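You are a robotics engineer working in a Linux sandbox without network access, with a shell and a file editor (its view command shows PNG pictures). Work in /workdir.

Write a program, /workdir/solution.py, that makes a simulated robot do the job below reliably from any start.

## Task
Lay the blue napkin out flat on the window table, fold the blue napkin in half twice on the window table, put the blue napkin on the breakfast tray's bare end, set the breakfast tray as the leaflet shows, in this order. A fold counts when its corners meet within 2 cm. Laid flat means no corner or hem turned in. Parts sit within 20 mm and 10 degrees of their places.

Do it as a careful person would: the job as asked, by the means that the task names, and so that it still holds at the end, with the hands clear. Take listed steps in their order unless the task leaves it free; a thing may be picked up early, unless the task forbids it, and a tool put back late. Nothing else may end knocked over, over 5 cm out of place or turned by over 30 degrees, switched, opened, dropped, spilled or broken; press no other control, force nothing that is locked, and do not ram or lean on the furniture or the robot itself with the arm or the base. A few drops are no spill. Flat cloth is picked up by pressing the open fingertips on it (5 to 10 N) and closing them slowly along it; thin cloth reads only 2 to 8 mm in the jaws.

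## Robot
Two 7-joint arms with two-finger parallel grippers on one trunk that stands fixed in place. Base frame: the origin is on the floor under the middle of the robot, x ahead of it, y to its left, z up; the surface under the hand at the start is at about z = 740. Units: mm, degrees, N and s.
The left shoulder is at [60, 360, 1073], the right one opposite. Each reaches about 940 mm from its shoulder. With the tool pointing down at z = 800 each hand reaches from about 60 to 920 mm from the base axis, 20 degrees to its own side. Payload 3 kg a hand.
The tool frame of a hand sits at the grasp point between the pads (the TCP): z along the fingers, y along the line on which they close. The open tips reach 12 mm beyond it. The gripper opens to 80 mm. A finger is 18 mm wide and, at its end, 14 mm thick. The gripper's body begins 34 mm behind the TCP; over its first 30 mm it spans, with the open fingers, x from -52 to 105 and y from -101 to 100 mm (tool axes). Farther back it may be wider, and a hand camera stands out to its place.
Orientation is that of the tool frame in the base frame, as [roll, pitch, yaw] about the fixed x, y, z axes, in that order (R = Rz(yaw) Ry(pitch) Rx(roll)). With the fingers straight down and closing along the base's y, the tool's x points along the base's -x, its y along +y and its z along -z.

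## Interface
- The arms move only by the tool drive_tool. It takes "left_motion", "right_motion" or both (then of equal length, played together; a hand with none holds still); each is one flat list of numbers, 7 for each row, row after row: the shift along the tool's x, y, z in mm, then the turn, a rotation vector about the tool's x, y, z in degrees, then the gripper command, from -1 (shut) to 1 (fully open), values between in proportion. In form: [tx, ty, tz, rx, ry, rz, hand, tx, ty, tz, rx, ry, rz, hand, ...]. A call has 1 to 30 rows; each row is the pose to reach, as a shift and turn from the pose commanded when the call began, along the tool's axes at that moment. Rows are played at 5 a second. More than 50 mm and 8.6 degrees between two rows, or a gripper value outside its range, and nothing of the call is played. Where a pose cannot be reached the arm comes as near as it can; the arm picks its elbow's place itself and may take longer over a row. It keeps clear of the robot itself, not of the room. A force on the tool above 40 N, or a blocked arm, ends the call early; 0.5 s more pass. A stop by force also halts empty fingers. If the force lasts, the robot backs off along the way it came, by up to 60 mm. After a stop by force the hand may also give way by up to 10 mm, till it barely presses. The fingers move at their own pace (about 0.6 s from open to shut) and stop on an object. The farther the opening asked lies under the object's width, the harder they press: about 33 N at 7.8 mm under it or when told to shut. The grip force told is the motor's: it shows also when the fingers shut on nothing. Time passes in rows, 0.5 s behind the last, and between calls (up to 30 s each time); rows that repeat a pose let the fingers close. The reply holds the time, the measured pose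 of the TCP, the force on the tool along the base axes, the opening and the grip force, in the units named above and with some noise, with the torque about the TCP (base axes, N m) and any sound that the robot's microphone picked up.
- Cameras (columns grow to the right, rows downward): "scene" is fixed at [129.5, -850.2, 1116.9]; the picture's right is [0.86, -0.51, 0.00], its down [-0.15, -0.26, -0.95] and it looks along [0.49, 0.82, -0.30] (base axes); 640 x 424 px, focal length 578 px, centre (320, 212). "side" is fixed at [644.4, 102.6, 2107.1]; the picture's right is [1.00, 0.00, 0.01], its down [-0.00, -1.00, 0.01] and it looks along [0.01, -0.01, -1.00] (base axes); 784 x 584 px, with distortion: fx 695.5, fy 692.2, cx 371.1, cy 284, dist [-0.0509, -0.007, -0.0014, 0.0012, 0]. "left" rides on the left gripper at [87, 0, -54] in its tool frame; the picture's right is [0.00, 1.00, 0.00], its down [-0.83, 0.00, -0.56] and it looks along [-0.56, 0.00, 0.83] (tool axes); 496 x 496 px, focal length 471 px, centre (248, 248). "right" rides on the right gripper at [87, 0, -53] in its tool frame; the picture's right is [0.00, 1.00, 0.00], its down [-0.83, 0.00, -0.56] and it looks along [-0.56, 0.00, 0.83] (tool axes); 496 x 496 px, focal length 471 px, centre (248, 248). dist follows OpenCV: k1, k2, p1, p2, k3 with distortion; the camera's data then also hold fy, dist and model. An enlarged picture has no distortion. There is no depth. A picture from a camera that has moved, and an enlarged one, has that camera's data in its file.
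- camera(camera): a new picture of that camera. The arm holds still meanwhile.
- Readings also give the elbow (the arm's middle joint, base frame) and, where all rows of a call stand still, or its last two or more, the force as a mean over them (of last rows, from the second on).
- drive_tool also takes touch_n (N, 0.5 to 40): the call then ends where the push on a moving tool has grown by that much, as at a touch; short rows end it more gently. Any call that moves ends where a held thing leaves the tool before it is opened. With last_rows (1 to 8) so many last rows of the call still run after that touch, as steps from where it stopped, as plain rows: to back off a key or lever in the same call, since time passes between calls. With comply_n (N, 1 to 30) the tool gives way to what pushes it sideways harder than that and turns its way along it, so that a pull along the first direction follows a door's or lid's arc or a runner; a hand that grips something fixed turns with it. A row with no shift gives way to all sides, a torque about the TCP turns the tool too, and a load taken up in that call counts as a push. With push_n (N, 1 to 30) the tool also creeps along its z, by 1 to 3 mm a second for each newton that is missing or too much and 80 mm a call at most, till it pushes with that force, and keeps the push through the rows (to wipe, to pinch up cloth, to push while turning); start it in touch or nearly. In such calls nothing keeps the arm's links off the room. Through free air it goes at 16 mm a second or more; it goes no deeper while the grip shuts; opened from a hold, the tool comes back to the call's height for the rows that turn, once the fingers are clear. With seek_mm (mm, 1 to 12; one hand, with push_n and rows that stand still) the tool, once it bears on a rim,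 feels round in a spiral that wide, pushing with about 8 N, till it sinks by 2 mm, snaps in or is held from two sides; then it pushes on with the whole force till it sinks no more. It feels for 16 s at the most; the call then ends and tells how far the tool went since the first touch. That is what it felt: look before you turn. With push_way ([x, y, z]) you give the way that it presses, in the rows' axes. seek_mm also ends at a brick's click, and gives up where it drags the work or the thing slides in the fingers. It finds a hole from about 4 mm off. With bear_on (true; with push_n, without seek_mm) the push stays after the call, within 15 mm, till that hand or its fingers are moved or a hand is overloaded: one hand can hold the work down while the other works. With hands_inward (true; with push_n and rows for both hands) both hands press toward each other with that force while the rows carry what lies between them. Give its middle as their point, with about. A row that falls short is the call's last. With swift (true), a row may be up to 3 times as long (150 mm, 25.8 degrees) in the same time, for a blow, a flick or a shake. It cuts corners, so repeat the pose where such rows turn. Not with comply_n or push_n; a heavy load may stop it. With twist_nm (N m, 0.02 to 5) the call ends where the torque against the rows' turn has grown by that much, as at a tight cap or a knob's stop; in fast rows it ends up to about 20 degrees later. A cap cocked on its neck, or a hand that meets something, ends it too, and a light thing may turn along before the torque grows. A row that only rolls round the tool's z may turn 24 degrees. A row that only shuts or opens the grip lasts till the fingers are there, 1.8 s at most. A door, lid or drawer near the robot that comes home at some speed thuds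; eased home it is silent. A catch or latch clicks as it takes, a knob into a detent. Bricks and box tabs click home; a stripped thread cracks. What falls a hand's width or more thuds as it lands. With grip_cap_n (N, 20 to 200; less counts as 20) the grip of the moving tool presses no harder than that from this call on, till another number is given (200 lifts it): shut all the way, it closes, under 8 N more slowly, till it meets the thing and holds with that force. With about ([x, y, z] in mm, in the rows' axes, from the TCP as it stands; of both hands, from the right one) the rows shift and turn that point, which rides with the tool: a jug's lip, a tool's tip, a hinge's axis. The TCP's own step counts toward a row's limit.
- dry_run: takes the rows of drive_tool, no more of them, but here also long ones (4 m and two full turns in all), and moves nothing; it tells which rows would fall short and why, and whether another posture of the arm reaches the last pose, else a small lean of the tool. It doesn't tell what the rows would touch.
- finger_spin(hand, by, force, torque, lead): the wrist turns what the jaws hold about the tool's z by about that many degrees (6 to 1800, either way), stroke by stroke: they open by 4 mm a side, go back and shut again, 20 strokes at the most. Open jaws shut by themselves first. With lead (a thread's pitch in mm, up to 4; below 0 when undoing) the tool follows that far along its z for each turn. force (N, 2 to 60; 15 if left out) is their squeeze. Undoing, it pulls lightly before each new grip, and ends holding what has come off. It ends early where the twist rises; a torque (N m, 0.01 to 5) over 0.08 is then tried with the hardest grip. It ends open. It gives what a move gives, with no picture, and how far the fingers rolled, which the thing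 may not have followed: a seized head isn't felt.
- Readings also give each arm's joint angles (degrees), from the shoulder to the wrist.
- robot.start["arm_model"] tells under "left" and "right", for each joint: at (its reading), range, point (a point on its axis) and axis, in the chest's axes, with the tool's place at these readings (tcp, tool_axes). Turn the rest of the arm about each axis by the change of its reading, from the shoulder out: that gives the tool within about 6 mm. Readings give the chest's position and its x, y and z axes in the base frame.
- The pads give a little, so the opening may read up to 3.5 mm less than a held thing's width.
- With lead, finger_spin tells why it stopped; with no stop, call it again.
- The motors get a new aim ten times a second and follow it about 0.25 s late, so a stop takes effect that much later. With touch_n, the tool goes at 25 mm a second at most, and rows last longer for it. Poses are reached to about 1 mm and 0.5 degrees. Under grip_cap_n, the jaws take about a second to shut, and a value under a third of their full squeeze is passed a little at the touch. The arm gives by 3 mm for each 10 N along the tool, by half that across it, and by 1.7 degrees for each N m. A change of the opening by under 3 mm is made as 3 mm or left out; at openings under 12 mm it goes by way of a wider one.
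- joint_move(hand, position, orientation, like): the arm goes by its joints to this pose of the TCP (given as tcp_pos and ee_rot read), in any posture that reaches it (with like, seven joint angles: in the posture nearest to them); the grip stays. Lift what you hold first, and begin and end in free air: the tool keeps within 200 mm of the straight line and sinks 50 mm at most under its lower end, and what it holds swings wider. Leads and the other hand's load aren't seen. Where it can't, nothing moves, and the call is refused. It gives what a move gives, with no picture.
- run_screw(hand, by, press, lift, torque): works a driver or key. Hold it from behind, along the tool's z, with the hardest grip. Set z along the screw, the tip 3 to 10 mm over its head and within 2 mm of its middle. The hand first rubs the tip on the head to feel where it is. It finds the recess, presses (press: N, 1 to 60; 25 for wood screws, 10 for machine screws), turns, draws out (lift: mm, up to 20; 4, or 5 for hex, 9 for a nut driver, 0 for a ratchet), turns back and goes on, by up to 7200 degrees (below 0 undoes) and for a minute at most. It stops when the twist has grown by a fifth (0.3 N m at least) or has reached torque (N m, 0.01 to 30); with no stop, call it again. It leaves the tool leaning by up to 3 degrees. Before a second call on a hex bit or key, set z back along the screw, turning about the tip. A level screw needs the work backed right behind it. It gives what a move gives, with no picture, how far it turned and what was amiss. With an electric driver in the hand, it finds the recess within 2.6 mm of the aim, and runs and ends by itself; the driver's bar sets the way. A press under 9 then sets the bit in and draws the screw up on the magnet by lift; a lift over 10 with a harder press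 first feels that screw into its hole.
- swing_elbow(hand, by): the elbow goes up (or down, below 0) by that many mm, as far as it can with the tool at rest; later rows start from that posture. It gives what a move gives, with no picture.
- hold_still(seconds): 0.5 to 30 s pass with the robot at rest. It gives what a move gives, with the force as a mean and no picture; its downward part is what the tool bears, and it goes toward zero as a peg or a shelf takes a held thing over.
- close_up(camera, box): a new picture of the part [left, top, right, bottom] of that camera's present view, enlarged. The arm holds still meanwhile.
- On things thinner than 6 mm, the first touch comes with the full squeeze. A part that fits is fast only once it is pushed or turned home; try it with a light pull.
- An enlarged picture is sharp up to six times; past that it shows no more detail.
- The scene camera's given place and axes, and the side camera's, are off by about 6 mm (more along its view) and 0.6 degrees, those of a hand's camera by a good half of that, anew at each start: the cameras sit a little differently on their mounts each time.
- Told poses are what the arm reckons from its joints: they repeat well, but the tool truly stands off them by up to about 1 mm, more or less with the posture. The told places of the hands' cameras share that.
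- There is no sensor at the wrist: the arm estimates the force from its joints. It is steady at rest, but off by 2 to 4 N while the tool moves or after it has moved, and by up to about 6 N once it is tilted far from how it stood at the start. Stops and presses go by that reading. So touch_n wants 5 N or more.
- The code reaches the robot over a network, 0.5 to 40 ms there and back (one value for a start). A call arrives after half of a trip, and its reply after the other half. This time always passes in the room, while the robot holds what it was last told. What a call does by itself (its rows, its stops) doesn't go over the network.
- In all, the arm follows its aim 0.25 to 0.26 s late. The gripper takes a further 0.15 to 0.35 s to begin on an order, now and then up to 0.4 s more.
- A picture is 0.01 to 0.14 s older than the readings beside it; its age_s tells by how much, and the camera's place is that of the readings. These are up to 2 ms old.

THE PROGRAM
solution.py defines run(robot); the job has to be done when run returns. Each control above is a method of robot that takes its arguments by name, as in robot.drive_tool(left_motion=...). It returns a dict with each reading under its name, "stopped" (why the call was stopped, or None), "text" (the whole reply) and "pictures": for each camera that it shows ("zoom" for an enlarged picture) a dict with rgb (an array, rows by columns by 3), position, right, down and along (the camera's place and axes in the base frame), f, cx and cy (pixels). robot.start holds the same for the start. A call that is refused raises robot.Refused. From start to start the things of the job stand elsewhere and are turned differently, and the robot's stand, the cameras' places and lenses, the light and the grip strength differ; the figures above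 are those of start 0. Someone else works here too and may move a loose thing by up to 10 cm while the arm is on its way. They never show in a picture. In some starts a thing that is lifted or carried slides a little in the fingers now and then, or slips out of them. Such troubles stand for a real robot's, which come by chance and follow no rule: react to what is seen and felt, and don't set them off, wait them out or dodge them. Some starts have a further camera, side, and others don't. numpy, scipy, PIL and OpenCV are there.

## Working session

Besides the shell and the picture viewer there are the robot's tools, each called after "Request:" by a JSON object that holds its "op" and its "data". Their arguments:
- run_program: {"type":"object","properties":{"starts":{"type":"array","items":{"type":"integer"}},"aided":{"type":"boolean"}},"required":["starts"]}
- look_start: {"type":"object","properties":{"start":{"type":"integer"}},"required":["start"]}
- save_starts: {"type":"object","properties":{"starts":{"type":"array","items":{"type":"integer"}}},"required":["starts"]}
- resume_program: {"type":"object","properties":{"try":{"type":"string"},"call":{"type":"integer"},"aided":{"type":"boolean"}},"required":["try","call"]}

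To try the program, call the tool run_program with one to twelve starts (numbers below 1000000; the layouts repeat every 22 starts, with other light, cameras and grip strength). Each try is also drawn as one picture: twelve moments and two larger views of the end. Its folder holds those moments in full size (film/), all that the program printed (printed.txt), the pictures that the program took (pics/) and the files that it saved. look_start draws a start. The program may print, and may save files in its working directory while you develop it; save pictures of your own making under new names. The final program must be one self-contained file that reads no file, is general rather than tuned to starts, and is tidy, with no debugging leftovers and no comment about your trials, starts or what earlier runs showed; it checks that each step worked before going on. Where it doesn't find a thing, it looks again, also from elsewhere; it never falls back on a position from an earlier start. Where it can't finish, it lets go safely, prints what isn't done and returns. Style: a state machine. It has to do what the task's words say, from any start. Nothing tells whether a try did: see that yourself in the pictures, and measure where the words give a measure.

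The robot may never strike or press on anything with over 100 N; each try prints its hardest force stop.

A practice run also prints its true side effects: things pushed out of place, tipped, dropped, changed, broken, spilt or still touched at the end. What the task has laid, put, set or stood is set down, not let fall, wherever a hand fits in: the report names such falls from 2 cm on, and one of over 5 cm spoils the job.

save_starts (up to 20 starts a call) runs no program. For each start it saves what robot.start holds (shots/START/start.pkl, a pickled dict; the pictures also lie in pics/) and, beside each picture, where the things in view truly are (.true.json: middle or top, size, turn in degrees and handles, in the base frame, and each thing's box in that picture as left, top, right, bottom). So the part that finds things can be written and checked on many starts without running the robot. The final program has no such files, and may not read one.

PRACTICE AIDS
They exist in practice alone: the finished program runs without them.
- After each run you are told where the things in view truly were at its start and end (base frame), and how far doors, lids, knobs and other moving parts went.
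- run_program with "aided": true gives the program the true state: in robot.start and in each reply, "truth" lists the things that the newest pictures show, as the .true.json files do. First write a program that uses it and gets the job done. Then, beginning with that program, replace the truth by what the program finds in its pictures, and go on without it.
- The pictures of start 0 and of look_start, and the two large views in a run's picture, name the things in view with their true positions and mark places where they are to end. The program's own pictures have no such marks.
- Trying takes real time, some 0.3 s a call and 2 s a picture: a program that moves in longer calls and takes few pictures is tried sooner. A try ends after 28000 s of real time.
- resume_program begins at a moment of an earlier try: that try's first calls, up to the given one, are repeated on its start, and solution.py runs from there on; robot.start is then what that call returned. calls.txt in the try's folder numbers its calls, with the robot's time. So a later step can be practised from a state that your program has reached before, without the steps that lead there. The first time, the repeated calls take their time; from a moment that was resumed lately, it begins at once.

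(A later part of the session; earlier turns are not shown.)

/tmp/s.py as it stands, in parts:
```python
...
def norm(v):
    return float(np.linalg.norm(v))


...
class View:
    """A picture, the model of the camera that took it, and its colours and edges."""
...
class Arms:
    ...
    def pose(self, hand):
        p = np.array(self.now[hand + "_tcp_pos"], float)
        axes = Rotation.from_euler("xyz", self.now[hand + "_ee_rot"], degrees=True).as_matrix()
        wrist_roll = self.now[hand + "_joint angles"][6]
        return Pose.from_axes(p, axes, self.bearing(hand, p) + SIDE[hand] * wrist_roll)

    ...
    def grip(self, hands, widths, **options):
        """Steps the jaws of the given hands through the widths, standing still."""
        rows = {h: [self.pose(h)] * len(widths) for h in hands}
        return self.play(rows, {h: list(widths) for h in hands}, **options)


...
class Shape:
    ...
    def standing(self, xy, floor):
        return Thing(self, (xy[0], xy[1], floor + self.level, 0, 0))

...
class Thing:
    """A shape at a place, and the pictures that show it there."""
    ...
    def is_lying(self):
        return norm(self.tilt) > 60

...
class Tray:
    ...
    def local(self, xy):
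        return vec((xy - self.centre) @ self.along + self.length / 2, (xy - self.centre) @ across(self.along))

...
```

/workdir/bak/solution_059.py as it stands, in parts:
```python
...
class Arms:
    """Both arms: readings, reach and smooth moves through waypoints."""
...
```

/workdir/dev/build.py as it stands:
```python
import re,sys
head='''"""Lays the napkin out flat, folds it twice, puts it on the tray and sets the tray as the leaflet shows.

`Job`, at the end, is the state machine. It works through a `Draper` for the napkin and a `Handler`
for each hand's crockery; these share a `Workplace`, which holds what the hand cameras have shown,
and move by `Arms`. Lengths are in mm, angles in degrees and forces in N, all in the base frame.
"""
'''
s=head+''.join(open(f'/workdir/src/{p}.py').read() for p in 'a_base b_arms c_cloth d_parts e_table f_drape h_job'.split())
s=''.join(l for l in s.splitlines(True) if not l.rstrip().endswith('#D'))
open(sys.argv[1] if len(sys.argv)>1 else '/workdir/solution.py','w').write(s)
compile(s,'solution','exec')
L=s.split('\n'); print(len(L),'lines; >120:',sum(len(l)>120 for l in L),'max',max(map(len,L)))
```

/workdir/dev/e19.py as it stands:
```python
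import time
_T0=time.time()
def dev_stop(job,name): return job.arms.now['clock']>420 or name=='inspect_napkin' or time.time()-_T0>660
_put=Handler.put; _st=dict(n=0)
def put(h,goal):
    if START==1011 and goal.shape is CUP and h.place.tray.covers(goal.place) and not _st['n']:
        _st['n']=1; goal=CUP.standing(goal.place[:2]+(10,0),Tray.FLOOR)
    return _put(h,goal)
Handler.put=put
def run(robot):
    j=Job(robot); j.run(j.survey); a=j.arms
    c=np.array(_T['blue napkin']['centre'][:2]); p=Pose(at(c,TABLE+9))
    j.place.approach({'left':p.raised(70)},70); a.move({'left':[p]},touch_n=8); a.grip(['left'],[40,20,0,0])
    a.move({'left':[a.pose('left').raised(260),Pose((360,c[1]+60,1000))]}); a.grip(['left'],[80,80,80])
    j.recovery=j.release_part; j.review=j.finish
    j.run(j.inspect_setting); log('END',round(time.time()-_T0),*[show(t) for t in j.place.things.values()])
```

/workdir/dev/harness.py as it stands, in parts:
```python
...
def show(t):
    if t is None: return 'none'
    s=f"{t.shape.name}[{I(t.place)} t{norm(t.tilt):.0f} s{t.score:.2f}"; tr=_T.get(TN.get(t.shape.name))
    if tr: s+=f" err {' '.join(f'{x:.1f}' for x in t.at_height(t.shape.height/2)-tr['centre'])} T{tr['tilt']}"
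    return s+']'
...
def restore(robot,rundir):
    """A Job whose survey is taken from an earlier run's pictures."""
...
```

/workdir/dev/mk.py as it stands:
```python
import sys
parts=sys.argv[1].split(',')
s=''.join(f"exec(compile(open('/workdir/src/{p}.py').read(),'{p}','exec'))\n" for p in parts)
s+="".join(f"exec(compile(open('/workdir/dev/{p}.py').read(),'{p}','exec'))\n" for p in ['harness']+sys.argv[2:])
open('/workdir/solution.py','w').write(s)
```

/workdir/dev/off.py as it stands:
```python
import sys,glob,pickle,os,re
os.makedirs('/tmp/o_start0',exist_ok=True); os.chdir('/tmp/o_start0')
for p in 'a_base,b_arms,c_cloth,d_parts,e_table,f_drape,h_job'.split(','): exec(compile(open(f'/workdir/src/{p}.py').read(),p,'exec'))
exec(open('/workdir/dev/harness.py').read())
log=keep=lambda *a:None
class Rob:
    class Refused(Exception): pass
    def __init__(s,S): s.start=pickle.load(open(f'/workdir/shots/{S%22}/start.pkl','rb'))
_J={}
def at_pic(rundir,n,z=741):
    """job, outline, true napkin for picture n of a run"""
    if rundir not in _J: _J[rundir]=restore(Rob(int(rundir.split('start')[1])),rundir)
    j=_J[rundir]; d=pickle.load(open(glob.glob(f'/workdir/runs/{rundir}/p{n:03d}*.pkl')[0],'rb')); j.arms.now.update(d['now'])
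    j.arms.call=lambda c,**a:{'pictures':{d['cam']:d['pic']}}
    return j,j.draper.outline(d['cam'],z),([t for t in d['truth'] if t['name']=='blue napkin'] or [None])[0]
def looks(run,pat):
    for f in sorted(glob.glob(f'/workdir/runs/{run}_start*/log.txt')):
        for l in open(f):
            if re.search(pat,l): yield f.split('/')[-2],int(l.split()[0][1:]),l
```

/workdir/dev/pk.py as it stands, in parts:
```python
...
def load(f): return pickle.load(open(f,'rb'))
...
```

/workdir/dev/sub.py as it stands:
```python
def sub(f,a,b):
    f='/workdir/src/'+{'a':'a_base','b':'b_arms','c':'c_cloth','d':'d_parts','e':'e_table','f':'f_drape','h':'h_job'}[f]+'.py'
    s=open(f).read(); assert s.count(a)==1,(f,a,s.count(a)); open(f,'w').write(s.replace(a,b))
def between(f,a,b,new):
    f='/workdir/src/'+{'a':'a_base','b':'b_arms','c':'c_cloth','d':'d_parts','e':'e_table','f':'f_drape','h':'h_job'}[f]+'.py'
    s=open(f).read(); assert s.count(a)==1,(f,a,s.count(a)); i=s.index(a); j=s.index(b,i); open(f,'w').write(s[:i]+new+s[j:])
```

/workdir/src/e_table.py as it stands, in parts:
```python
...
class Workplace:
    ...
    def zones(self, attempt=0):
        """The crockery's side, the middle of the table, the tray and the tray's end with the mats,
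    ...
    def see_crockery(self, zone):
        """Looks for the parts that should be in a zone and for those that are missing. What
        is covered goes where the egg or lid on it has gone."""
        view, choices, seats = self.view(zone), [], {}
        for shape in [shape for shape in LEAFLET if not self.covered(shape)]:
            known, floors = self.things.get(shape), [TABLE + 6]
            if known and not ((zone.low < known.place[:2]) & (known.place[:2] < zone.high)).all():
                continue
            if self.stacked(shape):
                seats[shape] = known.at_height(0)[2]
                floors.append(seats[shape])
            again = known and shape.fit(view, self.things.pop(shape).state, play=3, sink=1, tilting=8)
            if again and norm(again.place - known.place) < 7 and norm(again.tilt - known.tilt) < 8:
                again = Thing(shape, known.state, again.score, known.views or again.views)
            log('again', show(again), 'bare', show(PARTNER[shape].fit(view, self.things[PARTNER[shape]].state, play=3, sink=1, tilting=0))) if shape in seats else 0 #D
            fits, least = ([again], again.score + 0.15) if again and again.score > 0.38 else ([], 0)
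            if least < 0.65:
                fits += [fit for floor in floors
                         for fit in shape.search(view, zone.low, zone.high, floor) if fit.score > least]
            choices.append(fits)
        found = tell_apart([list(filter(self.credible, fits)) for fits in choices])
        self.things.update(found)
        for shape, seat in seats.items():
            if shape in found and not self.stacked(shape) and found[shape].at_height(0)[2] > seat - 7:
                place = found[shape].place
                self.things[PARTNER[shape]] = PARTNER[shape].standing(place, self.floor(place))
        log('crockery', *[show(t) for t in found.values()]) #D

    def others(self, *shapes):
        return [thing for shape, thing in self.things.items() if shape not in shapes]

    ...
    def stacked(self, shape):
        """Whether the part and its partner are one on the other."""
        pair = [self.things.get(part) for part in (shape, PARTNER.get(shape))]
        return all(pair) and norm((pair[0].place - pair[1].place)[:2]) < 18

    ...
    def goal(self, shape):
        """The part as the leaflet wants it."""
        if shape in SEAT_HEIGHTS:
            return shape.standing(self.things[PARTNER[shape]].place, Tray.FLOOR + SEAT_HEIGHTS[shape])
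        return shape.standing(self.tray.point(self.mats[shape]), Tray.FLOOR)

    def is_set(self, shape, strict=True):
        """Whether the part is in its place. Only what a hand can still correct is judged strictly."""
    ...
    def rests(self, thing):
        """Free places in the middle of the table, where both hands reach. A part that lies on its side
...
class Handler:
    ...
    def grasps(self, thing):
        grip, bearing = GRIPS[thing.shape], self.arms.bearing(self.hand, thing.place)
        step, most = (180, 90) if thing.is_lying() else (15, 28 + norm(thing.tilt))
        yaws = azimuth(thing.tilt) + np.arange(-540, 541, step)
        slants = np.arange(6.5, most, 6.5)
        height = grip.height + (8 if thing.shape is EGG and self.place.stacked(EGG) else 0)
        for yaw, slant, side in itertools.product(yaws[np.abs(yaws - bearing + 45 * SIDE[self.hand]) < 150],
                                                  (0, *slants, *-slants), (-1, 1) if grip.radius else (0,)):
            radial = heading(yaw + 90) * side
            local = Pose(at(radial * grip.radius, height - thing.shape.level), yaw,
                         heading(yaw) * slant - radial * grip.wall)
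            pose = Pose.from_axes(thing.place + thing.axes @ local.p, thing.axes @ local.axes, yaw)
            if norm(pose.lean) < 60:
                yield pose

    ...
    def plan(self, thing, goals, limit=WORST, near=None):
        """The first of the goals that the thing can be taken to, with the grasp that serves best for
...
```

```bash
cd /workdir; python - <<'E'
exec(open('/workdir/dev/sub.py').read())
between('e','            again = known and shape.fit(view, self.things.pop(shape)','            if least < 0.65:','''            again = known and shape.fit(view, self.things.pop(shape).state, play=3, sink=1, tilting=8)
            dim = shape in seats and 0.25 < again.score < 0.5 and not self.seems_bare(view, PARTNER[shape])
            if dim or (again and norm(again.place - known.place) < 7 and norm(again.tilt - known.tilt) < 8):
                again = Thing(shape, known.state, max(again.score, 0.45 * dim), known.views or again.views)
            log('again', show(again), 'dim', dim) if shape in seats else 0 #D
            fits, least = ([again], again.score + 0.15) if again and again.score > 0.38 else ([], 0)
''')
sub('e','''    def others(self, *shapes):''','''    def seems_bare(self, view, shape):
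        """Whether the cup or pot shows its open top. In shade that is plainer than the egg or lid on it."""
        return shape.fit(view, self.things[shape].state, play=3, sink=1, tilting=0).score > 0.42

    def others(self, *shapes):''')
sub('e','''        step, most = (180, 90) if thing.is_lying() else (15, 28 + norm(thing.tilt))
''','''        seated = thing.shape is EGG and self.place.stacked(EGG)
        step, most = (180, 90) if thing.is_lying() else (15, 28 + norm(thing.tilt) + 6 * seated)
''')
sub('e','height = grip.height + (8 if thing.shape is EGG and self.place.stacked(EGG) else 0)','height = grip.height + 8 * seated')
E
sed -i 's/time.time()-_T0>660/time.time()-_T0>930/' dev/e19.py
grep -n -A24 "def see_crockery" src/e_table.py | sed -n 4,25p
cat > /tmp/t7.py <<'E'
exec(open('/workdir/dev/off.py').read())
rd='060_start1010'; j=restore(Rob(1010),rd); w=j.place
d=pickle.load(open(glob.glob(f'/workdir/runs/{rd}/p150*.pkl')[0],'rb')); j.arms.now.update(d['now'])
ax=j.arms.pose('left').axes; v=View(d['pic'],ax@j.arms.mount_error['left']); w.view=lambda z:v
w.mats={BOWL:w.tray.local(vec(851,326)),CUP:w.tray.local(vec(879,205)),POT:w.tray.local(vec(805,207))}
w.things[BOWL]=BOWL.standing((851,326),747); w.things[CUP]=CUP.standing((879,205),747); w.things[EGG]=w.goal(EGG)
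w.see_crockery(w.zones()[3]); print([(s.name,w.is_set(s)) for s in LEAFLET],show(w.things[EGG]))
for x in (895,906):
    w.things[CUP]=CUP.standing((x,205),747); w.things[EGG]=w.goal(EGG); print(x,bool(j.left.plan(w.things[EGG],w.rests(w.things[EGG]))))
cv2.imwrite('/workdir/view/a.png',d['pic']['rgb'][...,::-1])
E
timeout 60 python /tmp/t7.py; python dev/mk.py a_base,b_arms,c_cloth,d_parts,e_table,f_drape,h_job e19; python dev/build.py bak/final_061.py
```

```text
154-        view, choices, seats = self.view(zone), [], {}
155-        for shape in [shape for shape in LEAFLET if not self.covered(shape)]:
156-            known, floors = self.things.get(shape), [TABLE + 6]
157-            if known and not ((zone.low < known.place[:2]) & (known.place[:2] < zone.high)).all():
158-                continue
159-            if self.stacked(shape):
160-                seats[shape] = known.at_height(0)[2]
161-                floors.append(seats[shape])
162-            again = known and shape.fit(view, self.things.pop(shape).state, play=3, sink=1, tilting=8)
163-            dim = shape in seats and 0.25 < again.score < 0.5 and not self.seems_bare(view, PARTNER[shape])
164-            if dim or (again and norm(again.place - known.place) < 7 and norm(again.tilt - known.tilt) < 8):
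165-                again = Thing(shape, known.state, max(again.score, 0.45 * dim), known.views or again.views)
166-            log('again', show(again), 'dim', dim) if shape in seats else 0 #D
167-            fits, least = ([again], again.score + 0.15) if again and again.score > 0.38 else ([], 0)
168-            if least < 0.65:
169-                fits += [fit for floor in floors
170-                         for fit in shape.search(view, zone.low, zone.high, floor) if fit.score > least]
171-            choices.append(fits)
172-        found = tell_apart([list(filter(self.credible, fits)) for fits in choices])
173-        self.things.update(found)
174-        for shape, seat in seats.items():
175-            if shape in found and not self.stacked(shape) and found[shape].at_height(0)[2] > seat - 7:
[('bowl', True), ('egg cup', True), ('egg', True), ('butter pot', False), ('lid', False)] egg[879 205 789 t0 s0.47]
895 True
906 True
2114 lines; >120: 0 max 120
```

Request:
{"op": "run_program", "data": {"starts": [1012,1014,1016,1018,1020,1021], "aided": true}}

```text
start 1012: the program ran to its end; ended at 227 s after 132 calls; force stops 0; side effects: napkin on the floor; picture: runs/061_start1012/film.png
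truly, at the start (base frame, mm): blue napkin middle [757.0, 113.0, 761.0], its own corners [[747.0, 140.0, 741.0], [803.0, 209.0, 749.0], [728.0, 68.0, 749.0], [687.0, 24.0, 741.0]], 17% lying open; window table top [925.0, 100.0, 740.0], turned -90.0 degrees; breakfast tray's bare end top [673.0, 425.0, 747.0], turned -90.0 degrees; coffee bowl middle [762.0, -184.0, 782.0], turned -92.0 degrees; egg cup middle [777.0, -312.0, 773.0], turned -56.0 degrees; butter pot middle [586.0, -90.0, 760.0], turned 93.0 degrees; boiled egg middle [709.0, -278.0, 780.0], turned -92.0 degrees; butter pot lid middle [637.0, -249.0, 767.0], turned 59.0 degrees; breakfast tray middle [745.0, 425.0, 750.0], turned -90.0 degrees
truly, at the end (base frame, mm): blue napkin middle [363.0, 113.0, 14.0], its own corners [[314.0, 245.0, 1.0], [483.0, 67.0, 1.0], [395.0, 83.0, 1.0], [280.0, 151.0, 1.0]], 40% lying open; window table top [925.0, 100.0, 740.0], turned -90.0 degrees; breakfast tray's bare end top [673.0, 425.0, 747.0], turned -90.0 degrees; coffee bowl middle [854.0, 478.0, 777.0], turned -94.0 degrees; egg cup middle [881.0, 352.0, 768.0], turned 4.0 degrees; butter pot middle [805.0, 356.0, 767.0], turned 93.0 degrees; boiled egg middle [881.0, 352.0, 794.0], turned -90.0 degrees; butter pot lid middle [805.0, 357.0, 795.0], turned 59.0 degrees; breakfast tray middle [745.0, 425.0, 750.0], turned -90.0 degrees; crockery board middle [706.0, -217.0, 751.0], turned -92.0 degrees

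start 1014: the program ran to its end; ended at 321 s after 204 calls; force stops 0; side effects: napkin on the floor; picture: runs/061_start1014/film.png
truly, at the start (base frame, mm): blue napkin middle [734.0, -50.0, 761.0], its own corners [[727.0, -28.0, 741.0], [821.0, 9.0, 746.0], [679.0, -101.0, 744.0], [627.0, -83.0, 742.0]], 20% lying open; window table top [925.0, -50.0, 740.0], turned -90.0 degrees; breakfast tray's bare end top [673.0, 275.0, 747.0], turned -90.0 degrees; coffee bowl middle [765.0, -325.0, 782.0], turned -90.0 degrees; egg cup middle [823.0, -480.0, 767.0], turned -172.0 degrees; butter pot middle [653.0, -498.0, 760.0], turned 151.0 degrees; boiled egg middle [715.0, -420.0, 780.0], turned -90.0 degrees; butter pot lid middle [632.0, -405.0, 767.0], turned -90.0 degrees; breakfast tray middle [745.0, 275.0, 750.0], turned -90.0 degrees; crockery board middle [710.0, -360.0, 751.0], turned -90.0 degrees
truly, at the end (base frame, mm): blue napkin middle [348.0, -7.0, 17.0], its own corners [[383.0, 10.0, 1.0], [397.0, 107.0, 2.0], [364.0, -96.0, 1.0], [241.0, -97.0, 1.0]], 25% lying open; window table top [925.0, -50.0, 740.0], turned -90.0 degrees; breakfast tray's bare end top [673.0, 275.0, 747.0], turned -90.0 degrees; coffee bowl middle [854.0, 323.0, 777.0], turned -91.0 degrees; egg cup middle [886.0, 202.0, 768.0], turned -112.0 degrees; butter pot middle [809.0, 206.0, 767.0], turned -175.0 degrees; boiled egg middle [887.0, 202.0, 793.0], turned -82.0 degrees; butter pot lid middle [808.0, 207.0, 795.0], turned -94.0 degrees; breakfast tray middle [745.0, 275.0, 750.0], turned -90.0 degrees; crockery board middle [710.0, -361.0, 751.0], turned -90.0 degrees
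truly, parts that move: brown carton left bottom flap turns from 90 (shut) to 0 (open) degrees: 0 at the start, 0 to 0 on the way, 0 at the end; brown carton front bottom flap turns from 90 (shut) to 0 (open) degrees: 0 at the start, 0 to 0 on the way, 0 at the end; brown carton back bottom flap turns from 90 (shut) to 0 (open) degrees: 0 at the start, 0 to 0 on the way, 0 at the end; brown carton right bottom flap turns from 90 (shut) to 0 (open) degrees: -0 at the start, -0 to -0 on the way, -0 at the end
set_part: the part has slipped out
set_part: neither hand can take the butter pot

start 1016: the program ran to its end; ended at 222 s after 132 calls; force stops 0; side effects: napkin on the floor; picture: runs/061_start1016/film.png
truly, at the start (base frame, mm): blue napkin middle [776.0, 142.0, 758.0], its own corners [[773.0, 172.0, 741.0], [819.0, 248.0, 751.0], [734.0, 66.0, 741.0], [690.0, 76.0, 746.0]], 20% lying open; window table top [925.0, 150.0, 740.0], turned -90.0 degrees; breakfast tray's bare end top [673.0, 475.0, 747.0], turned -90.0 degrees; coffee bowl middle [778.0, -135.0, 782.0], turned -87.0 degrees; egg cup middle [732.0, -297.0, 761.0], turned 7.0 degrees; butter pot middle [588.0, -52.0, 760.0], turned -170.0 degrees; boiled egg middle [734.0, -233.0, 780.0], turned -87.0 degrees; butter pot lid middle [677.0, -149.0, 767.0], turned 56.0 degrees; breakfast tray middle [745.0, 475.0, 750.0], turned -90.0 degrees; crockery board middle [725.0, -173.0, 751.0], turned -87.0 degrees
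truly, at the end (base frame, mm): blue napkin middle [361.0, 151.0, 17.0], its own corners [[250.0, 197.0, 3.0], [445.0, 292.0, 6.0], [343.0, 111.0, 1.0], [216.0, 128.0, 13.0]], 33% lying open; window table top [925.0, 150.0, 740.0], turned -90.0 degrees; breakfast tray's bare end top [673.0, 475.0, 747.0], turned -90.0 degrees; coffee bowl middle [852.0, 530.0, 777.0], turned -86.0 degrees; egg cup middle [885.0, 406.0, 768.0], turned 67.0 degrees; butter pot middle [807.0, 409.0, 767.0], turned -170.0 degrees; boiled egg middle [885.0, 406.0, 793.0], turned -54.0 degrees; butter pot lid middle [807.0, 410.0, 795.0], turned 54.0 degrees; breakfast tray middle [745.0, 475.0, 750.0], turned -90.0 degrees

start 1018: the program ran to its end; ended at 259 s after 150 calls; force stops 0; side effects: napkin on the floor; picture: runs/061_start1018/film.png
truly, at the start (base frame, mm): blue napkin middle [672.0, 42.0, 758.0], its own corners [[674.0, 65.0, 741.0], [730.0, 140.0, 745.0], [646.0, 11.0, 753.0], [594.0, -47.0, 749.0]], 20% lying open; window table top [925.0, 50.0, 740.0], turned -90.0 degrees; breakfast tray's bare end top [673.0, 375.0, 747.0], turned -90.0 degrees; coffee bowl middle [774.0, -235.0, 782.0], turned -92.0 degrees; egg cup middle [710.0, -396.0, 761.0], turned -57.0 degrees; butter pot middle [799.0, -405.0, 760.0], turned -72.0 degrees; boiled egg middle [721.0, -328.0, 780.0], turned -92.0 degrees; butter pot lid middle [650.0, -239.0, 767.0], turned 141.0 degrees; crockery board middle [718.0, -268.0, 751.0], turned -92.0 degrees; breakfast tray middle [745.0, 375.0, 750.0], turned -90.0 degrees
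truly, at the end (base frame, mm): blue napkin middle [364.0, 86.0, 14.0], its own corners [[389.0, 89.0, 1.0], [442.0, 246.0, 3.0], [325.0, -9.0, 1.0], [242.0, 16.0, 35.0]], 33% lying open; window table top [925.0, 50.0, 740.0], turned -90.0 degrees; breakfast tray's bare end top [673.0, 375.0, 747.0], turned -90.0 degrees; coffee bowl middle [853.0, 424.0, 777.0], turned -96.0 degrees; egg cup middle [882.0, 306.0, 768.0], turned -27.0 degrees; butter pot middle [806.0, 309.0, 767.0], turned -73.0 degrees; boiled egg middle [882.0, 306.0, 793.0], turned -177.0 degrees; butter pot lid middle [806.0, 310.0, 795.0], turned 140.0 degrees; breakfast tray middle [745.0, 375.0, 750.0], turned -90.0 degrees; breakfast leaflet middle [1047.0, 78.0, 873.0], turned -90.0 degrees; coffee mill case middle [1205.0, 465.0, 816.0], turned -84.0 degrees; crockery board middle [719.0, -268.0, 751.0], turned -92.0 degrees

start 1020: the program ran to its end; ended at 255 s after 152 calls; force stops 0; side effects: napkin on the floor; picture: runs/061_start1020/film.png
truly, at the start (base frame, mm): blue napkin middle [716.0, 63.0, 760.0], its own corners [[721.0, 94.0, 741.0], [766.0, 163.0, 752.0], [681.0, -27.0, 741.0], [641.0, -21.0, 741.0]], 20% lying open; window table top [925.0, 50.0, 740.0], turned -90.0 degrees; breakfast tray's bare end top [673.0, 375.0, 747.0], turned -90.0 degrees; coffee bowl middle [765.0, -225.0, 782.0], turned -90.0 degrees; egg cup middle [844.0, -319.0, 768.0], turned -14.0 degrees; butter pot middle [609.0, -215.0, 772.0], turned 31.0 degrees; boiled egg middle [715.0, -320.0, 780.0], turned -90.0 degrees; butter pot lid middle [632.0, -305.0, 767.0], turned -90.0 degrees; crockery board middle [710.0, -260.0, 751.0], turned -90.0 degrees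; breakfast tray middle [745.0, 375.0, 750.0], turned -90.0 degrees
truly, at the end (base frame, mm): blue napkin middle [376.0, 53.0, 17.0], its own corners [[301.0, 205.0, 1.0], [496.0, 76.0, 1.0], [443.0, -18.0, 23.0], [289.0, 21.0, 1.0]], 33% lying open; window table top [925.0, 50.0, 740.0], turned -90.0 degrees; breakfast tray's bare end top [673.0, 375.0, 747.0], turned -90.0 degrees; coffee bowl middle [851.0, 425.0, 777.0], turned -87.0 degrees; egg cup middle [879.0, 307.0, 768.0], turned 18.0 degrees; butter pot middle [802.0, 308.0, 767.0], turned 92.0 degrees; boiled egg middle [879.0, 307.0, 795.0], turned -94.0 degrees; butter pot lid middle [802.0, 308.0, 795.0], turned -90.0 degrees; breakfast tray middle [745.0, 375.0, 750.0], turned -90.0 degrees; crockery board middle [710.0, -260.0, 751.0], turned -90.0 degrees

start 1021: the program ran to its end; ended at 246 s after 141 calls; force stops 0; side effects: napkin on the floor; picture: runs/061_start1021/film.png
truly, at the start (base frame, mm): blue napkin middle [684.0, 140.0, 760.0], its own corners [[674.0, 174.0, 741.0], [752.0, 217.0, 742.0], [643.0, 74.0, 741.0], [596.0, 64.0, 750.0]], 20% lying open; window table top [925.0, 150.0, 740.0], turned -90.0 degrees; breakfast tray's bare end top [673.0, 475.0, 747.0], turned -90.0 degrees; coffee bowl middle [765.0, -125.0, 782.0], turned -90.0 degrees; egg cup middle [768.0, -319.0, 761.0], turned -17.0 degrees; butter pot middle [624.0, -300.0, 760.0], turned 30.0 degrees; boiled egg middle [715.0, -220.0, 780.0], turned -90.0 degrees; butter pot lid middle [615.0, -132.0, 767.0], turned 123.0 degrees; crockery board middle [710.0, -160.0, 751.0], turned -90.0 degrees; breakfast tray middle [745.0, 475.0, 750.0], turned -90.0 degrees
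truly, at the end (base frame, mm): blue napkin middle [384.0, 140.0, 15.0], its own corners [[385.0, 189.0, 1.0], [503.0, 215.0, 2.0], [382.0, 36.0, 1.0], [289.0, 72.0, 2.0]], 30% lying open; window table top [925.0, 150.0, 740.0], turned -90.0 degrees; breakfast tray's bare end top [673.0, 475.0, 747.0], turned -90.0 degrees; coffee bowl middle [853.0, 526.0, 777.0], turned -30.0 degrees; egg cup middle [884.0, 405.0, 768.0], turned 14.0 degrees; butter pot middle [807.0, 408.0, 767.0], turned 60.0 degrees; boiled egg middle [884.0, 405.0, 795.0], turned -60.0 degrees; butter pot lid middle [807.0, 408.0, 795.0], turned 123.0 degrees; breakfast tray middle [745.0, 475.0, 750.0], turned -90.0 degrees; crockery board middle [710.0, -160.0, 751.0], turned -90.0 degrees
truly, parts that move: brown carton front bottom flap turns from 90 (shut) to 0 (open) degrees: 0 at the start, 0 to 0 on the way, 0 at the end
```

```bash
cd /workdir; for d in runs/061_start*; do echo == $d; grep -E "again|SETBACK|EXC|END|STOP" $d/log.txt | cut -c1-130 | tail -n 12; done
```

```text
== runs/061_start1012
#98 171s again egg[882 351 789 t0 s0.55 err 0.8 -0.6 -1.0 T2] dim False
#114 197s again egg[882 351 789 t0 s0.55 err 0.8 -0.6 -1.0 T2] dim False
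#132 227s again egg[882 351 789 t0 s0.54 err 0.8 -0.6 -1.0 T2] dim False
#132 227s again lid[806 355 790 t0 s0.52 err 1.0 -1.8 1.0 T0] dim False
#132 227s END 500 egg cup[882 351 789 t0 s0.72 err 0.8 -0.6 0.4 T0] butter pot[806 355 787 t0 s0.57 err 1.0 -0.8 0.0 T0] bowl[854 
== runs/061_start1014
#109 184s again egg[886 204 789 t0 s0.56 err -0.9 2.0 0.0 T6] dim False
#128 220s   STOP stopped in row 5 (left hand): the held thing left the tool; the commanded pose is now the measured one L[682 -13 
#130 223s SETBACK the part has slipped out L[682 -12 866|-36] w69.9 fz0 R[469 -367 1119|0] w80.2 fz-2
#134 226s again egg[886 204 789 t0 s0.57 err -0.9 2.0 0.0 T6] dim False
#142 234s SETBACK neither hand can take the butter pot L[489 265 1101|-0] w80.2 fz1 R[469 -367 1120|-0] w80.2 fz-1
#145 234s again egg[886 204 789 t0 s0.55 err -0.9 2.0 0.0 T6] dim False
#153 244s again egg[886 204 789 t0 s0.55 err -0.9 2.0 0.0 T6] dim False
#175 275s again egg[886 204 789 t0 s0.56 err -0.9 2.0 0.0 T6] dim False
#204 320s again egg[886 204 789 t0 s0.57 err -0.9 2.0 0.0 T6] dim False
#204 320s again lid[810 206 790 t0 s0.51 err 2.0 -0.6 1.0 T0] dim False
#204 320s END 661 egg cup[886 204 789 t0 s0.72 err 0.1 2.0 -0.5 T0] butter pot[810 206 787 t0 s0.61 err 1.0 0.4 -0.4 T0] bowl[856 
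== runs/061_start1016
#98 168s again egg[885 406 789 t0 s0.58 err -0.4 0.2 0.0 T4] dim False
#114 194s again egg[885 406 789 t0 s0.54 err -0.4 0.2 0.0 T4] dim False
#132 222s again egg[885 406 789 t0 s0.56 err -0.4 0.2 0.0 T4] dim False
#132 222s again lid[809 408 790 t0 s0.53 err 1.6 -1.8 1.0 T0] dim False
#132 222s END 485 egg cup[885 406 789 t0 s0.66 err -0.4 0.2 0.3 T0] butter pot[809 408 787 t0 s0.60 err 1.6 -0.8 -0.0 T0] bowl[855
== runs/061_start1018
#109 186s again egg[882 306 789 t0 s0.52 err 0.4 0.2 0.0 T3] dim False
#136 234s again egg[882 306 789 t0 s0.51 err 0.4 0.2 0.0 T3] dim False
#150 259s END 1027 egg cup[882 306 789 t0 s0.68 err 0.4 0.2 0.0 T0] bowl[854 427 808 t0 s0.76 err 0.7 2.9 0.5 T0] egg[882 306 789 
== runs/061_start1020
#107 183s again egg[879 306 789 t0 s0.60 err 0.3 -0.6 -2.0 T2] dim False
#123 209s again egg[879 306 789 t0 s0.60 err 0.3 -0.6 -2.0 T2] dim False
#152 255s again egg[879 306 789 t0 s0.60 err 0.3 -0.6 -2.0 T2] dim False
#152 255s again lid[803 307 790 t0 s0.58 err 1.2 -0.7 1.0 T0] dim False
#152 255s END 530 egg cup[879 306 789 t0 s0.71 err 0.3 -0.6 0.0 T0] butter pot[803 307 786 t0 s0.68 err 1.2 -0.7 -0.5 T0] bowl[852
== runs/061_start1021
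#96 170s again egg[885 404 789 t0 s0.49 err 0.7 -0.5 -2.0 T2] dim True
#123 218s again egg[885 404 789 t0 s0.51 err 0.7 -0.5 -2.0 T2] dim False
#141 246s again egg[885 404 789 t0 s0.52 err 0.7 -0.5 -2.0 T2] dim False
#141 246s again lid[808 407 790 t0 s0.51 err 0.6 -1.0 1.0 T0] dim False
#141 246s END 502 egg cup[885 404 789 t0 s0.73 err 0.7 -0.5 0.2 T0] butter pot[808 407 786 t0 s0.63 err 0.6 -1.0 -0.8 T0] bowl[854
```

```bash
cd /workdir; python dev/build.py bak/final_061.py; ABS=$(date -d '13:43:00' +%s); cat > solution.py <<E
import time
exec(compile(open('/workdir/bak/final_061.py').read(),'final','exec'))
_END=min($ABS,time.time()+2280); _call=Arms.call; _run=run
class Cut(BaseException): pass
def _capped(s,*a,**k):
    if time.time()>_END: raise Cut
    return _call(s,*a,**k)
Arms.call=_capped
def run(robot):
    try: _run(robot)
    except Cut: print('CUT OFF by the wall-clock cap of the test wrapper')
E
python -c "exec(open('solution.py').read()); print(_END-time.time())"; diff bak/solution_059.py bak/final_061.py
```

```text
2114 lines; >120: 0 max 120
2279.999932527542
840a841
>         self.out_of_reach = set()
981,982c982,984
<             if again and norm(again.place - known.place) < 7 and norm(again.tilt - known.tilt) < 8:
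<                 again = Thing(shape, known.state, again.score, known.views or again.views)
---
>             dim = shape in seats and 0.25 < again.score < 0.5 and not self.seems_bare(view, PARTNER[shape])
>             if dim or (again and norm(again.place - known.place) < 7 and norm(again.tilt - known.tilt) < 8):
>                 again = Thing(shape, known.state, max(again.score, 0.45 * dim), known.views or again.views)
994a997,1000
>     def seems_bare(self, view, shape):
>         """Whether the cup or pot shows its open top. In shade that is plainer than the egg or lid on it."""
>         return shape.fit(view, self.things[shape].state, play=3, sink=1, tilting=0).score > 0.42
> 
1022c1028,1029
<     def is_set(self, shape):
---
>     def is_set(self, shape, strict=True):
>         """Whether the part is in its place. Only what a hand can still correct is judged strictly."""
1026a1034,1035
>         if not strict or shape in self.out_of_reach or self.covered(shape):
>             return norm(error[:2]) < 18 and (shape is EGG or norm(thing.tilt) < 12)
1104c1113,1114
<         step, most = (180, 90) if thing.is_lying() else (15, 28 + norm(thing.tilt))
---
>         seated = thing.shape is EGG and self.place.stacked(EGG)
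>         step, most = (180, 90) if thing.is_lying() else (15, 28 + norm(thing.tilt) + 6 * seated)
1107c1117
<         height = grip.height + (8 if thing.shape is EGG and self.place.stacked(EGG) else 0)
---
>         height = grip.height + 8 * seated
1803c1813
<     MOST_VISITS, MOST_SETBACKS = 120, 15
---
>     MOST_VISITS, MOST_SETBACKS = 150, 15
2078c2088,2091
<         place.doubt(shape)
---
>         if place.is_set(shape, strict=False):
>             place.out_of_reach.add(shape)
>         else:
>             place.doubt(shape)
```

Request:
{"op": "run_program", "data": {"starts": [1013,1015,1017,1019]}}

```text
start 1013: the program ran to its end; ended at 619 s after 314 calls; force stops 0; side effects: napkin is still touched; picture: runs/062_start1013/film.png
truly, at the start (base frame, mm): blue napkin middle [705.0, 59.0, 760.0], its own corners [[712.0, 94.0, 741.0], [781.0, 141.0, 746.0], [658.0, 7.0, 751.0], [604.0, 1.0, 752.0]], 21% lying open; window table top [925.0, 50.0, 740.0], turned -90.0 degrees; breakfast tray's bare end top [673.0, 375.0, 747.0], turned -90.0 degrees; coffee bowl middle [765.0, -225.0, 782.0], turned -90.0 degrees; egg cup middle [561.0, -219.0, 761.0], turned 165.0 degrees; butter pot middle [663.0, -400.0, 760.0], turned -74.0 degrees; boiled egg middle [715.0, -320.0, 780.0], turned -90.0 degrees; butter pot lid middle [632.0, -305.0, 767.0], turned -90.0 degrees; crockery board middle [710.0, -260.0, 751.0], turned -90.0 degrees; breakfast tray middle [745.0, 375.0, 750.0], turned -90.0 degrees
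truly, at the end (base frame, mm): blue napkin middle [468.0, 378.0, 747.0], its own corners [[478.0, 302.0, 661.0], [478.0, 310.0, 667.0], [468.0, 296.0, 670.0], [476.0, 305.0, 667.0]], 6% lying open; window table top [925.0, 50.0, 740.0], turned -90.0 degrees; breakfast tray's bare end top [673.0, 375.0, 747.0], turned -90.0 degrees; coffee bowl middle [765.0, -225.0, 782.0], turned -90.0 degrees; egg cup middle [561.0, -219.0, 761.0], turned 165.0 degrees; butter pot middle [663.0, -400.0, 760.0], turned -74.0 degrees; boiled egg middle [715.0, -320.0, 780.0], turned -90.0 degrees; butter pot lid middle [632.0, -305.0, 767.0], turned -90.0 degrees; breakfast tray middle [745.0, 375.0, 750.0], turned -90.0 degrees; crockery board middle [710.0, -260.0, 751.0], turned -90.0 degrees
take_neighbour: no place on the napkin's rim can be pinched
take_hem: the pinch has missed the napkin
CUT OFF by the wall-clock cap of the test wrapper

start 1015: the program ran to its end; ended at 700 s after 383 calls; force stops 0; side effects: none; picture: runs/062_start1015/film.png
truly, at the start (base frame, mm): blue napkin middle [755.0, 51.0, 759.0], its own corners [[747.0, 77.0, 741.0], [790.0, 158.0, 750.0], [720.0, -1.0, 754.0], [667.0, -19.0, 744.0]], 21% lying open; window table top [925.0, 50.0, 740.0], turned -90.0 degrees; breakfast tray's bare end top [673.0, 375.0, 747.0], turned -90.0 degrees; coffee bowl middle [765.0, -225.0, 782.0], turned -90.0 degrees; egg cup middle [709.0, -388.0, 761.0], turned -170.0 degrees; butter pot middle [791.0, -401.0, 760.0], turned 121.0 degrees; boiled egg middle [715.0, -320.0, 780.0], turned -90.0 degrees; butter pot lid middle [624.0, -277.0, 767.0], turned 116.0 degrees; breakfast tray middle [745.0, 375.0, 750.0], turned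 -90.0 degrees
truly, at the end (base frame, mm): blue napkin middle [667.0, 374.0, 750.0], its own corners [[585.0, 295.0, 750.0], [591.0, 297.0, 748.0], [585.0, 292.0, 748.0], [587.0, 293.0, 749.0]], 26% lying open; window table top [925.0, 50.0, 740.0], turned -90.0 degrees; breakfast tray's bare end top [673.0, 375.0, 747.0], turned -90.0 degrees; coffee bowl middle [854.0, 427.0, 777.0], turned -82.0 degrees; egg cup middle [885.0, 308.0, 768.0], turned -139.0 degrees; butter pot middle [662.0, 59.0, 760.0], turned 122.0 degrees; boiled egg middle [885.0, 308.0, 794.0], turned -57.0 degrees; butter pot lid middle [623.0, -275.0, 767.0], turned 116.0 degrees; brown carton left bottom flap middle [788.0, 85.0, 518.0], turned to 0.0 degrees (shut 90.0, open 0.0); brown carton front bottom flap middle [784.0, 55.0, 512.0], turned to 0.0 degrees (shut 90.0, open 0.0); crockery board middle [709.0, -258.0, 751.0], turned -90.0 degrees; breakfast tray middle [745.0, 375.0, 750.0], turned -90.0 degrees; brown carton back bottom flap middle [784.0, -95.0, 521.0], turned to 0.0 degrees (shut 90.0, open 0.0); brown carton right bottom flap middle [788.0, -125.0, 514.0], turned to -0.0 degrees (shut 90.0, open 0.0); breakfast leaflet middle [1079.0, 33.0, 873.0], turned -81.0 degrees
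truly, parts that move: brown carton left bottom flap turns from 90 (shut) to 0 (open) degrees: 0 at the start, 0 to 0 on the way, 0 at the end; brown carton front bottom flap turns from 90 (shut) to 0 (open) degrees: 0 at the start, 0 to 0 on the way, 0 at the end; brown carton back bottom flap turns from 90 (shut) to 0 (open) degrees: 0 at the start, 0 to 0 on the way, 0 at the end; brown carton right bottom flap turns from 90 (shut) to 0 (open) degrees: -0 at the start, -0 to -0 on the way, -0 at the end
CUT OFF by the wall-clock cap of the test wrapper

start 1017: the program ran to its end; ended at 610 s after 334 calls; force stops 0; side effects: none; picture: runs/062_start1017/film.png
truly, at the start (base frame, mm): blue napkin middle [730.0, 114.0, 760.0], its own corners [[746.0, 153.0, 741.0], [786.0, 193.0, 747.0], [680.0, 57.0, 741.0], [630.0, 59.0, 747.0]], 20% lying open; window table top [925.0, 100.0, 740.0], turned -90.0 degrees; breakfast tray's bare end top [673.0, 425.0, 747.0], turned -90.0 degrees; coffee bowl middle [765.0, -175.0, 782.0], turned -90.0 degrees; egg cup middle [559.0, -136.0, 761.0], turned 29.0 degrees; butter pot middle [707.0, -360.0, 760.0], turned 13.0 degrees; boiled egg middle [715.0, -270.0, 780.0], turned -90.0 degrees; butter pot lid middle [656.0, -180.0, 767.0], turned 155.0 degrees; crockery board middle [710.0, -210.0, 751.0], turned -90.0 degrees; breakfast tray middle [745.0, 425.0, 750.0], turned -90.0 degrees
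truly, at the end (base frame, mm): blue napkin middle [674.0, 422.0, 749.0], its own corners [[599.0, 339.0, 748.0], [595.0, 341.0, 753.0], [593.0, 341.0, 751.0], [592.0, 345.0, 748.0]], 26% lying open; window table top [925.0, 100.0, 740.0], turned -90.0 degrees; breakfast tray's bare end top [673.0, 425.0, 747.0], turned -90.0 degrees; coffee bowl middle [849.0, 482.0, 777.0], turned -85.0 degrees; egg cup middle [879.0, 357.0, 768.0], turned 119.0 degrees; butter pot middle [804.0, 359.0, 767.0], turned 13.0 degrees; boiled egg middle [879.0, 357.0, 793.0], turned -91.0 degrees; butter pot lid middle [805.0, 359.0, 795.0], turned -175.0 degrees; breakfast tray middle [745.0, 425.0, 750.0], turned -90.0 degrees; crockery board middle [710.0, -211.0, 751.0], turned -90.0 degrees
truly, parts that move: brown carton left bottom flap turns from 90 (shut) to 0 (open) degrees: 0 at the start, 0 to 0 on the way, 0 at the end; brown carton front bottom flap turns from 90 (shut) to 0 (open) degrees: 0 at the start, 0 to 0 on the way, 0 at the end; brown carton back bottom flap turns from 90 (shut) to 0 (open) degrees: 0 at the start, 0 to 0 on the way, 0 at the end; brown carton right bottom flap turns from 90 (shut) to 0 (open) degrees: -0 at the start, -0 to -0 on the way, -0 at the end

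start 1019: the program ran to its end; ended at 607 s after 337 calls; force stops 0; side effects: none; picture: runs/062_start1019/film.png
truly, at the start (base frame, mm): blue napkin middle [719.0, 51.0, 758.0], its own corners [[718.0, 83.0, 741.0], [783.0, 136.0, 746.0], [671.0, -26.0, 741.0], [620.0, -3.0, 748.0]], 21% lying open; window table top [925.0, 50.0, 740.0], turned -90.0 degrees; breakfast tray's bare end top [673.0, 375.0, 747.0], turned -90.0 degrees; coffee bowl middle [772.0, -230.0, 782.0], turned -83.0 degrees; egg cup middle [847.0, -376.0, 761.0], turned -125.0 degrees; butter pot middle [565.0, -222.0, 766.0], turned 66.0 degrees; boiled egg middle [772.0, -331.0, 779.0], turned -5.0 degrees; butter pot lid middle [631.0, -315.0, 767.0], turned -88.0 degrees
truly, at the end (base frame, mm): blue napkin middle [668.0, 381.0, 750.0], its own corners [[579.0, 300.0, 748.0], [584.0, 298.0, 752.0], [590.0, 316.0, 748.0], [578.0, 315.0, 748.0]], 27% lying open; window table top [925.0, 50.0, 740.0], turned -90.0 degrees; breakfast tray's bare end top [673.0, 375.0, 747.0], turned -90.0 degrees; coffee bowl middle [854.0, 425.0, 777.0], turned -82.0 degrees; egg cup middle [887.0, 304.0, 768.0], turned -73.0 degrees; butter pot middle [807.0, 309.0, 767.0], turned 94.0 degrees; boiled egg middle [888.0, 304.0, 793.0], turned -13.0 degrees; butter pot lid middle [806.0, 310.0, 795.0], turned -88.0 degrees; breakfast tray middle [745.0, 375.0, 750.0], turned -90.0 degrees; crockery board middle [707.0, -267.0, 751.0], turned -88.0 degrees
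```

```bash
cd /workdir; cp bak/final_061.py solution.py; python -c "import solution; print(solution.run)"; grep -c -E "open\(|#D|dev_stop|truth" solution.py; wc -l solution.py
```

```text
<function run at 0x7f9c00462840>
0
2113 solution.py
```

```bash
cd /workdir && cmp solution.py bak/final_061.py && echo same && python -c "import solution; print(callable(solution.run))"
```

```text
same
True
```

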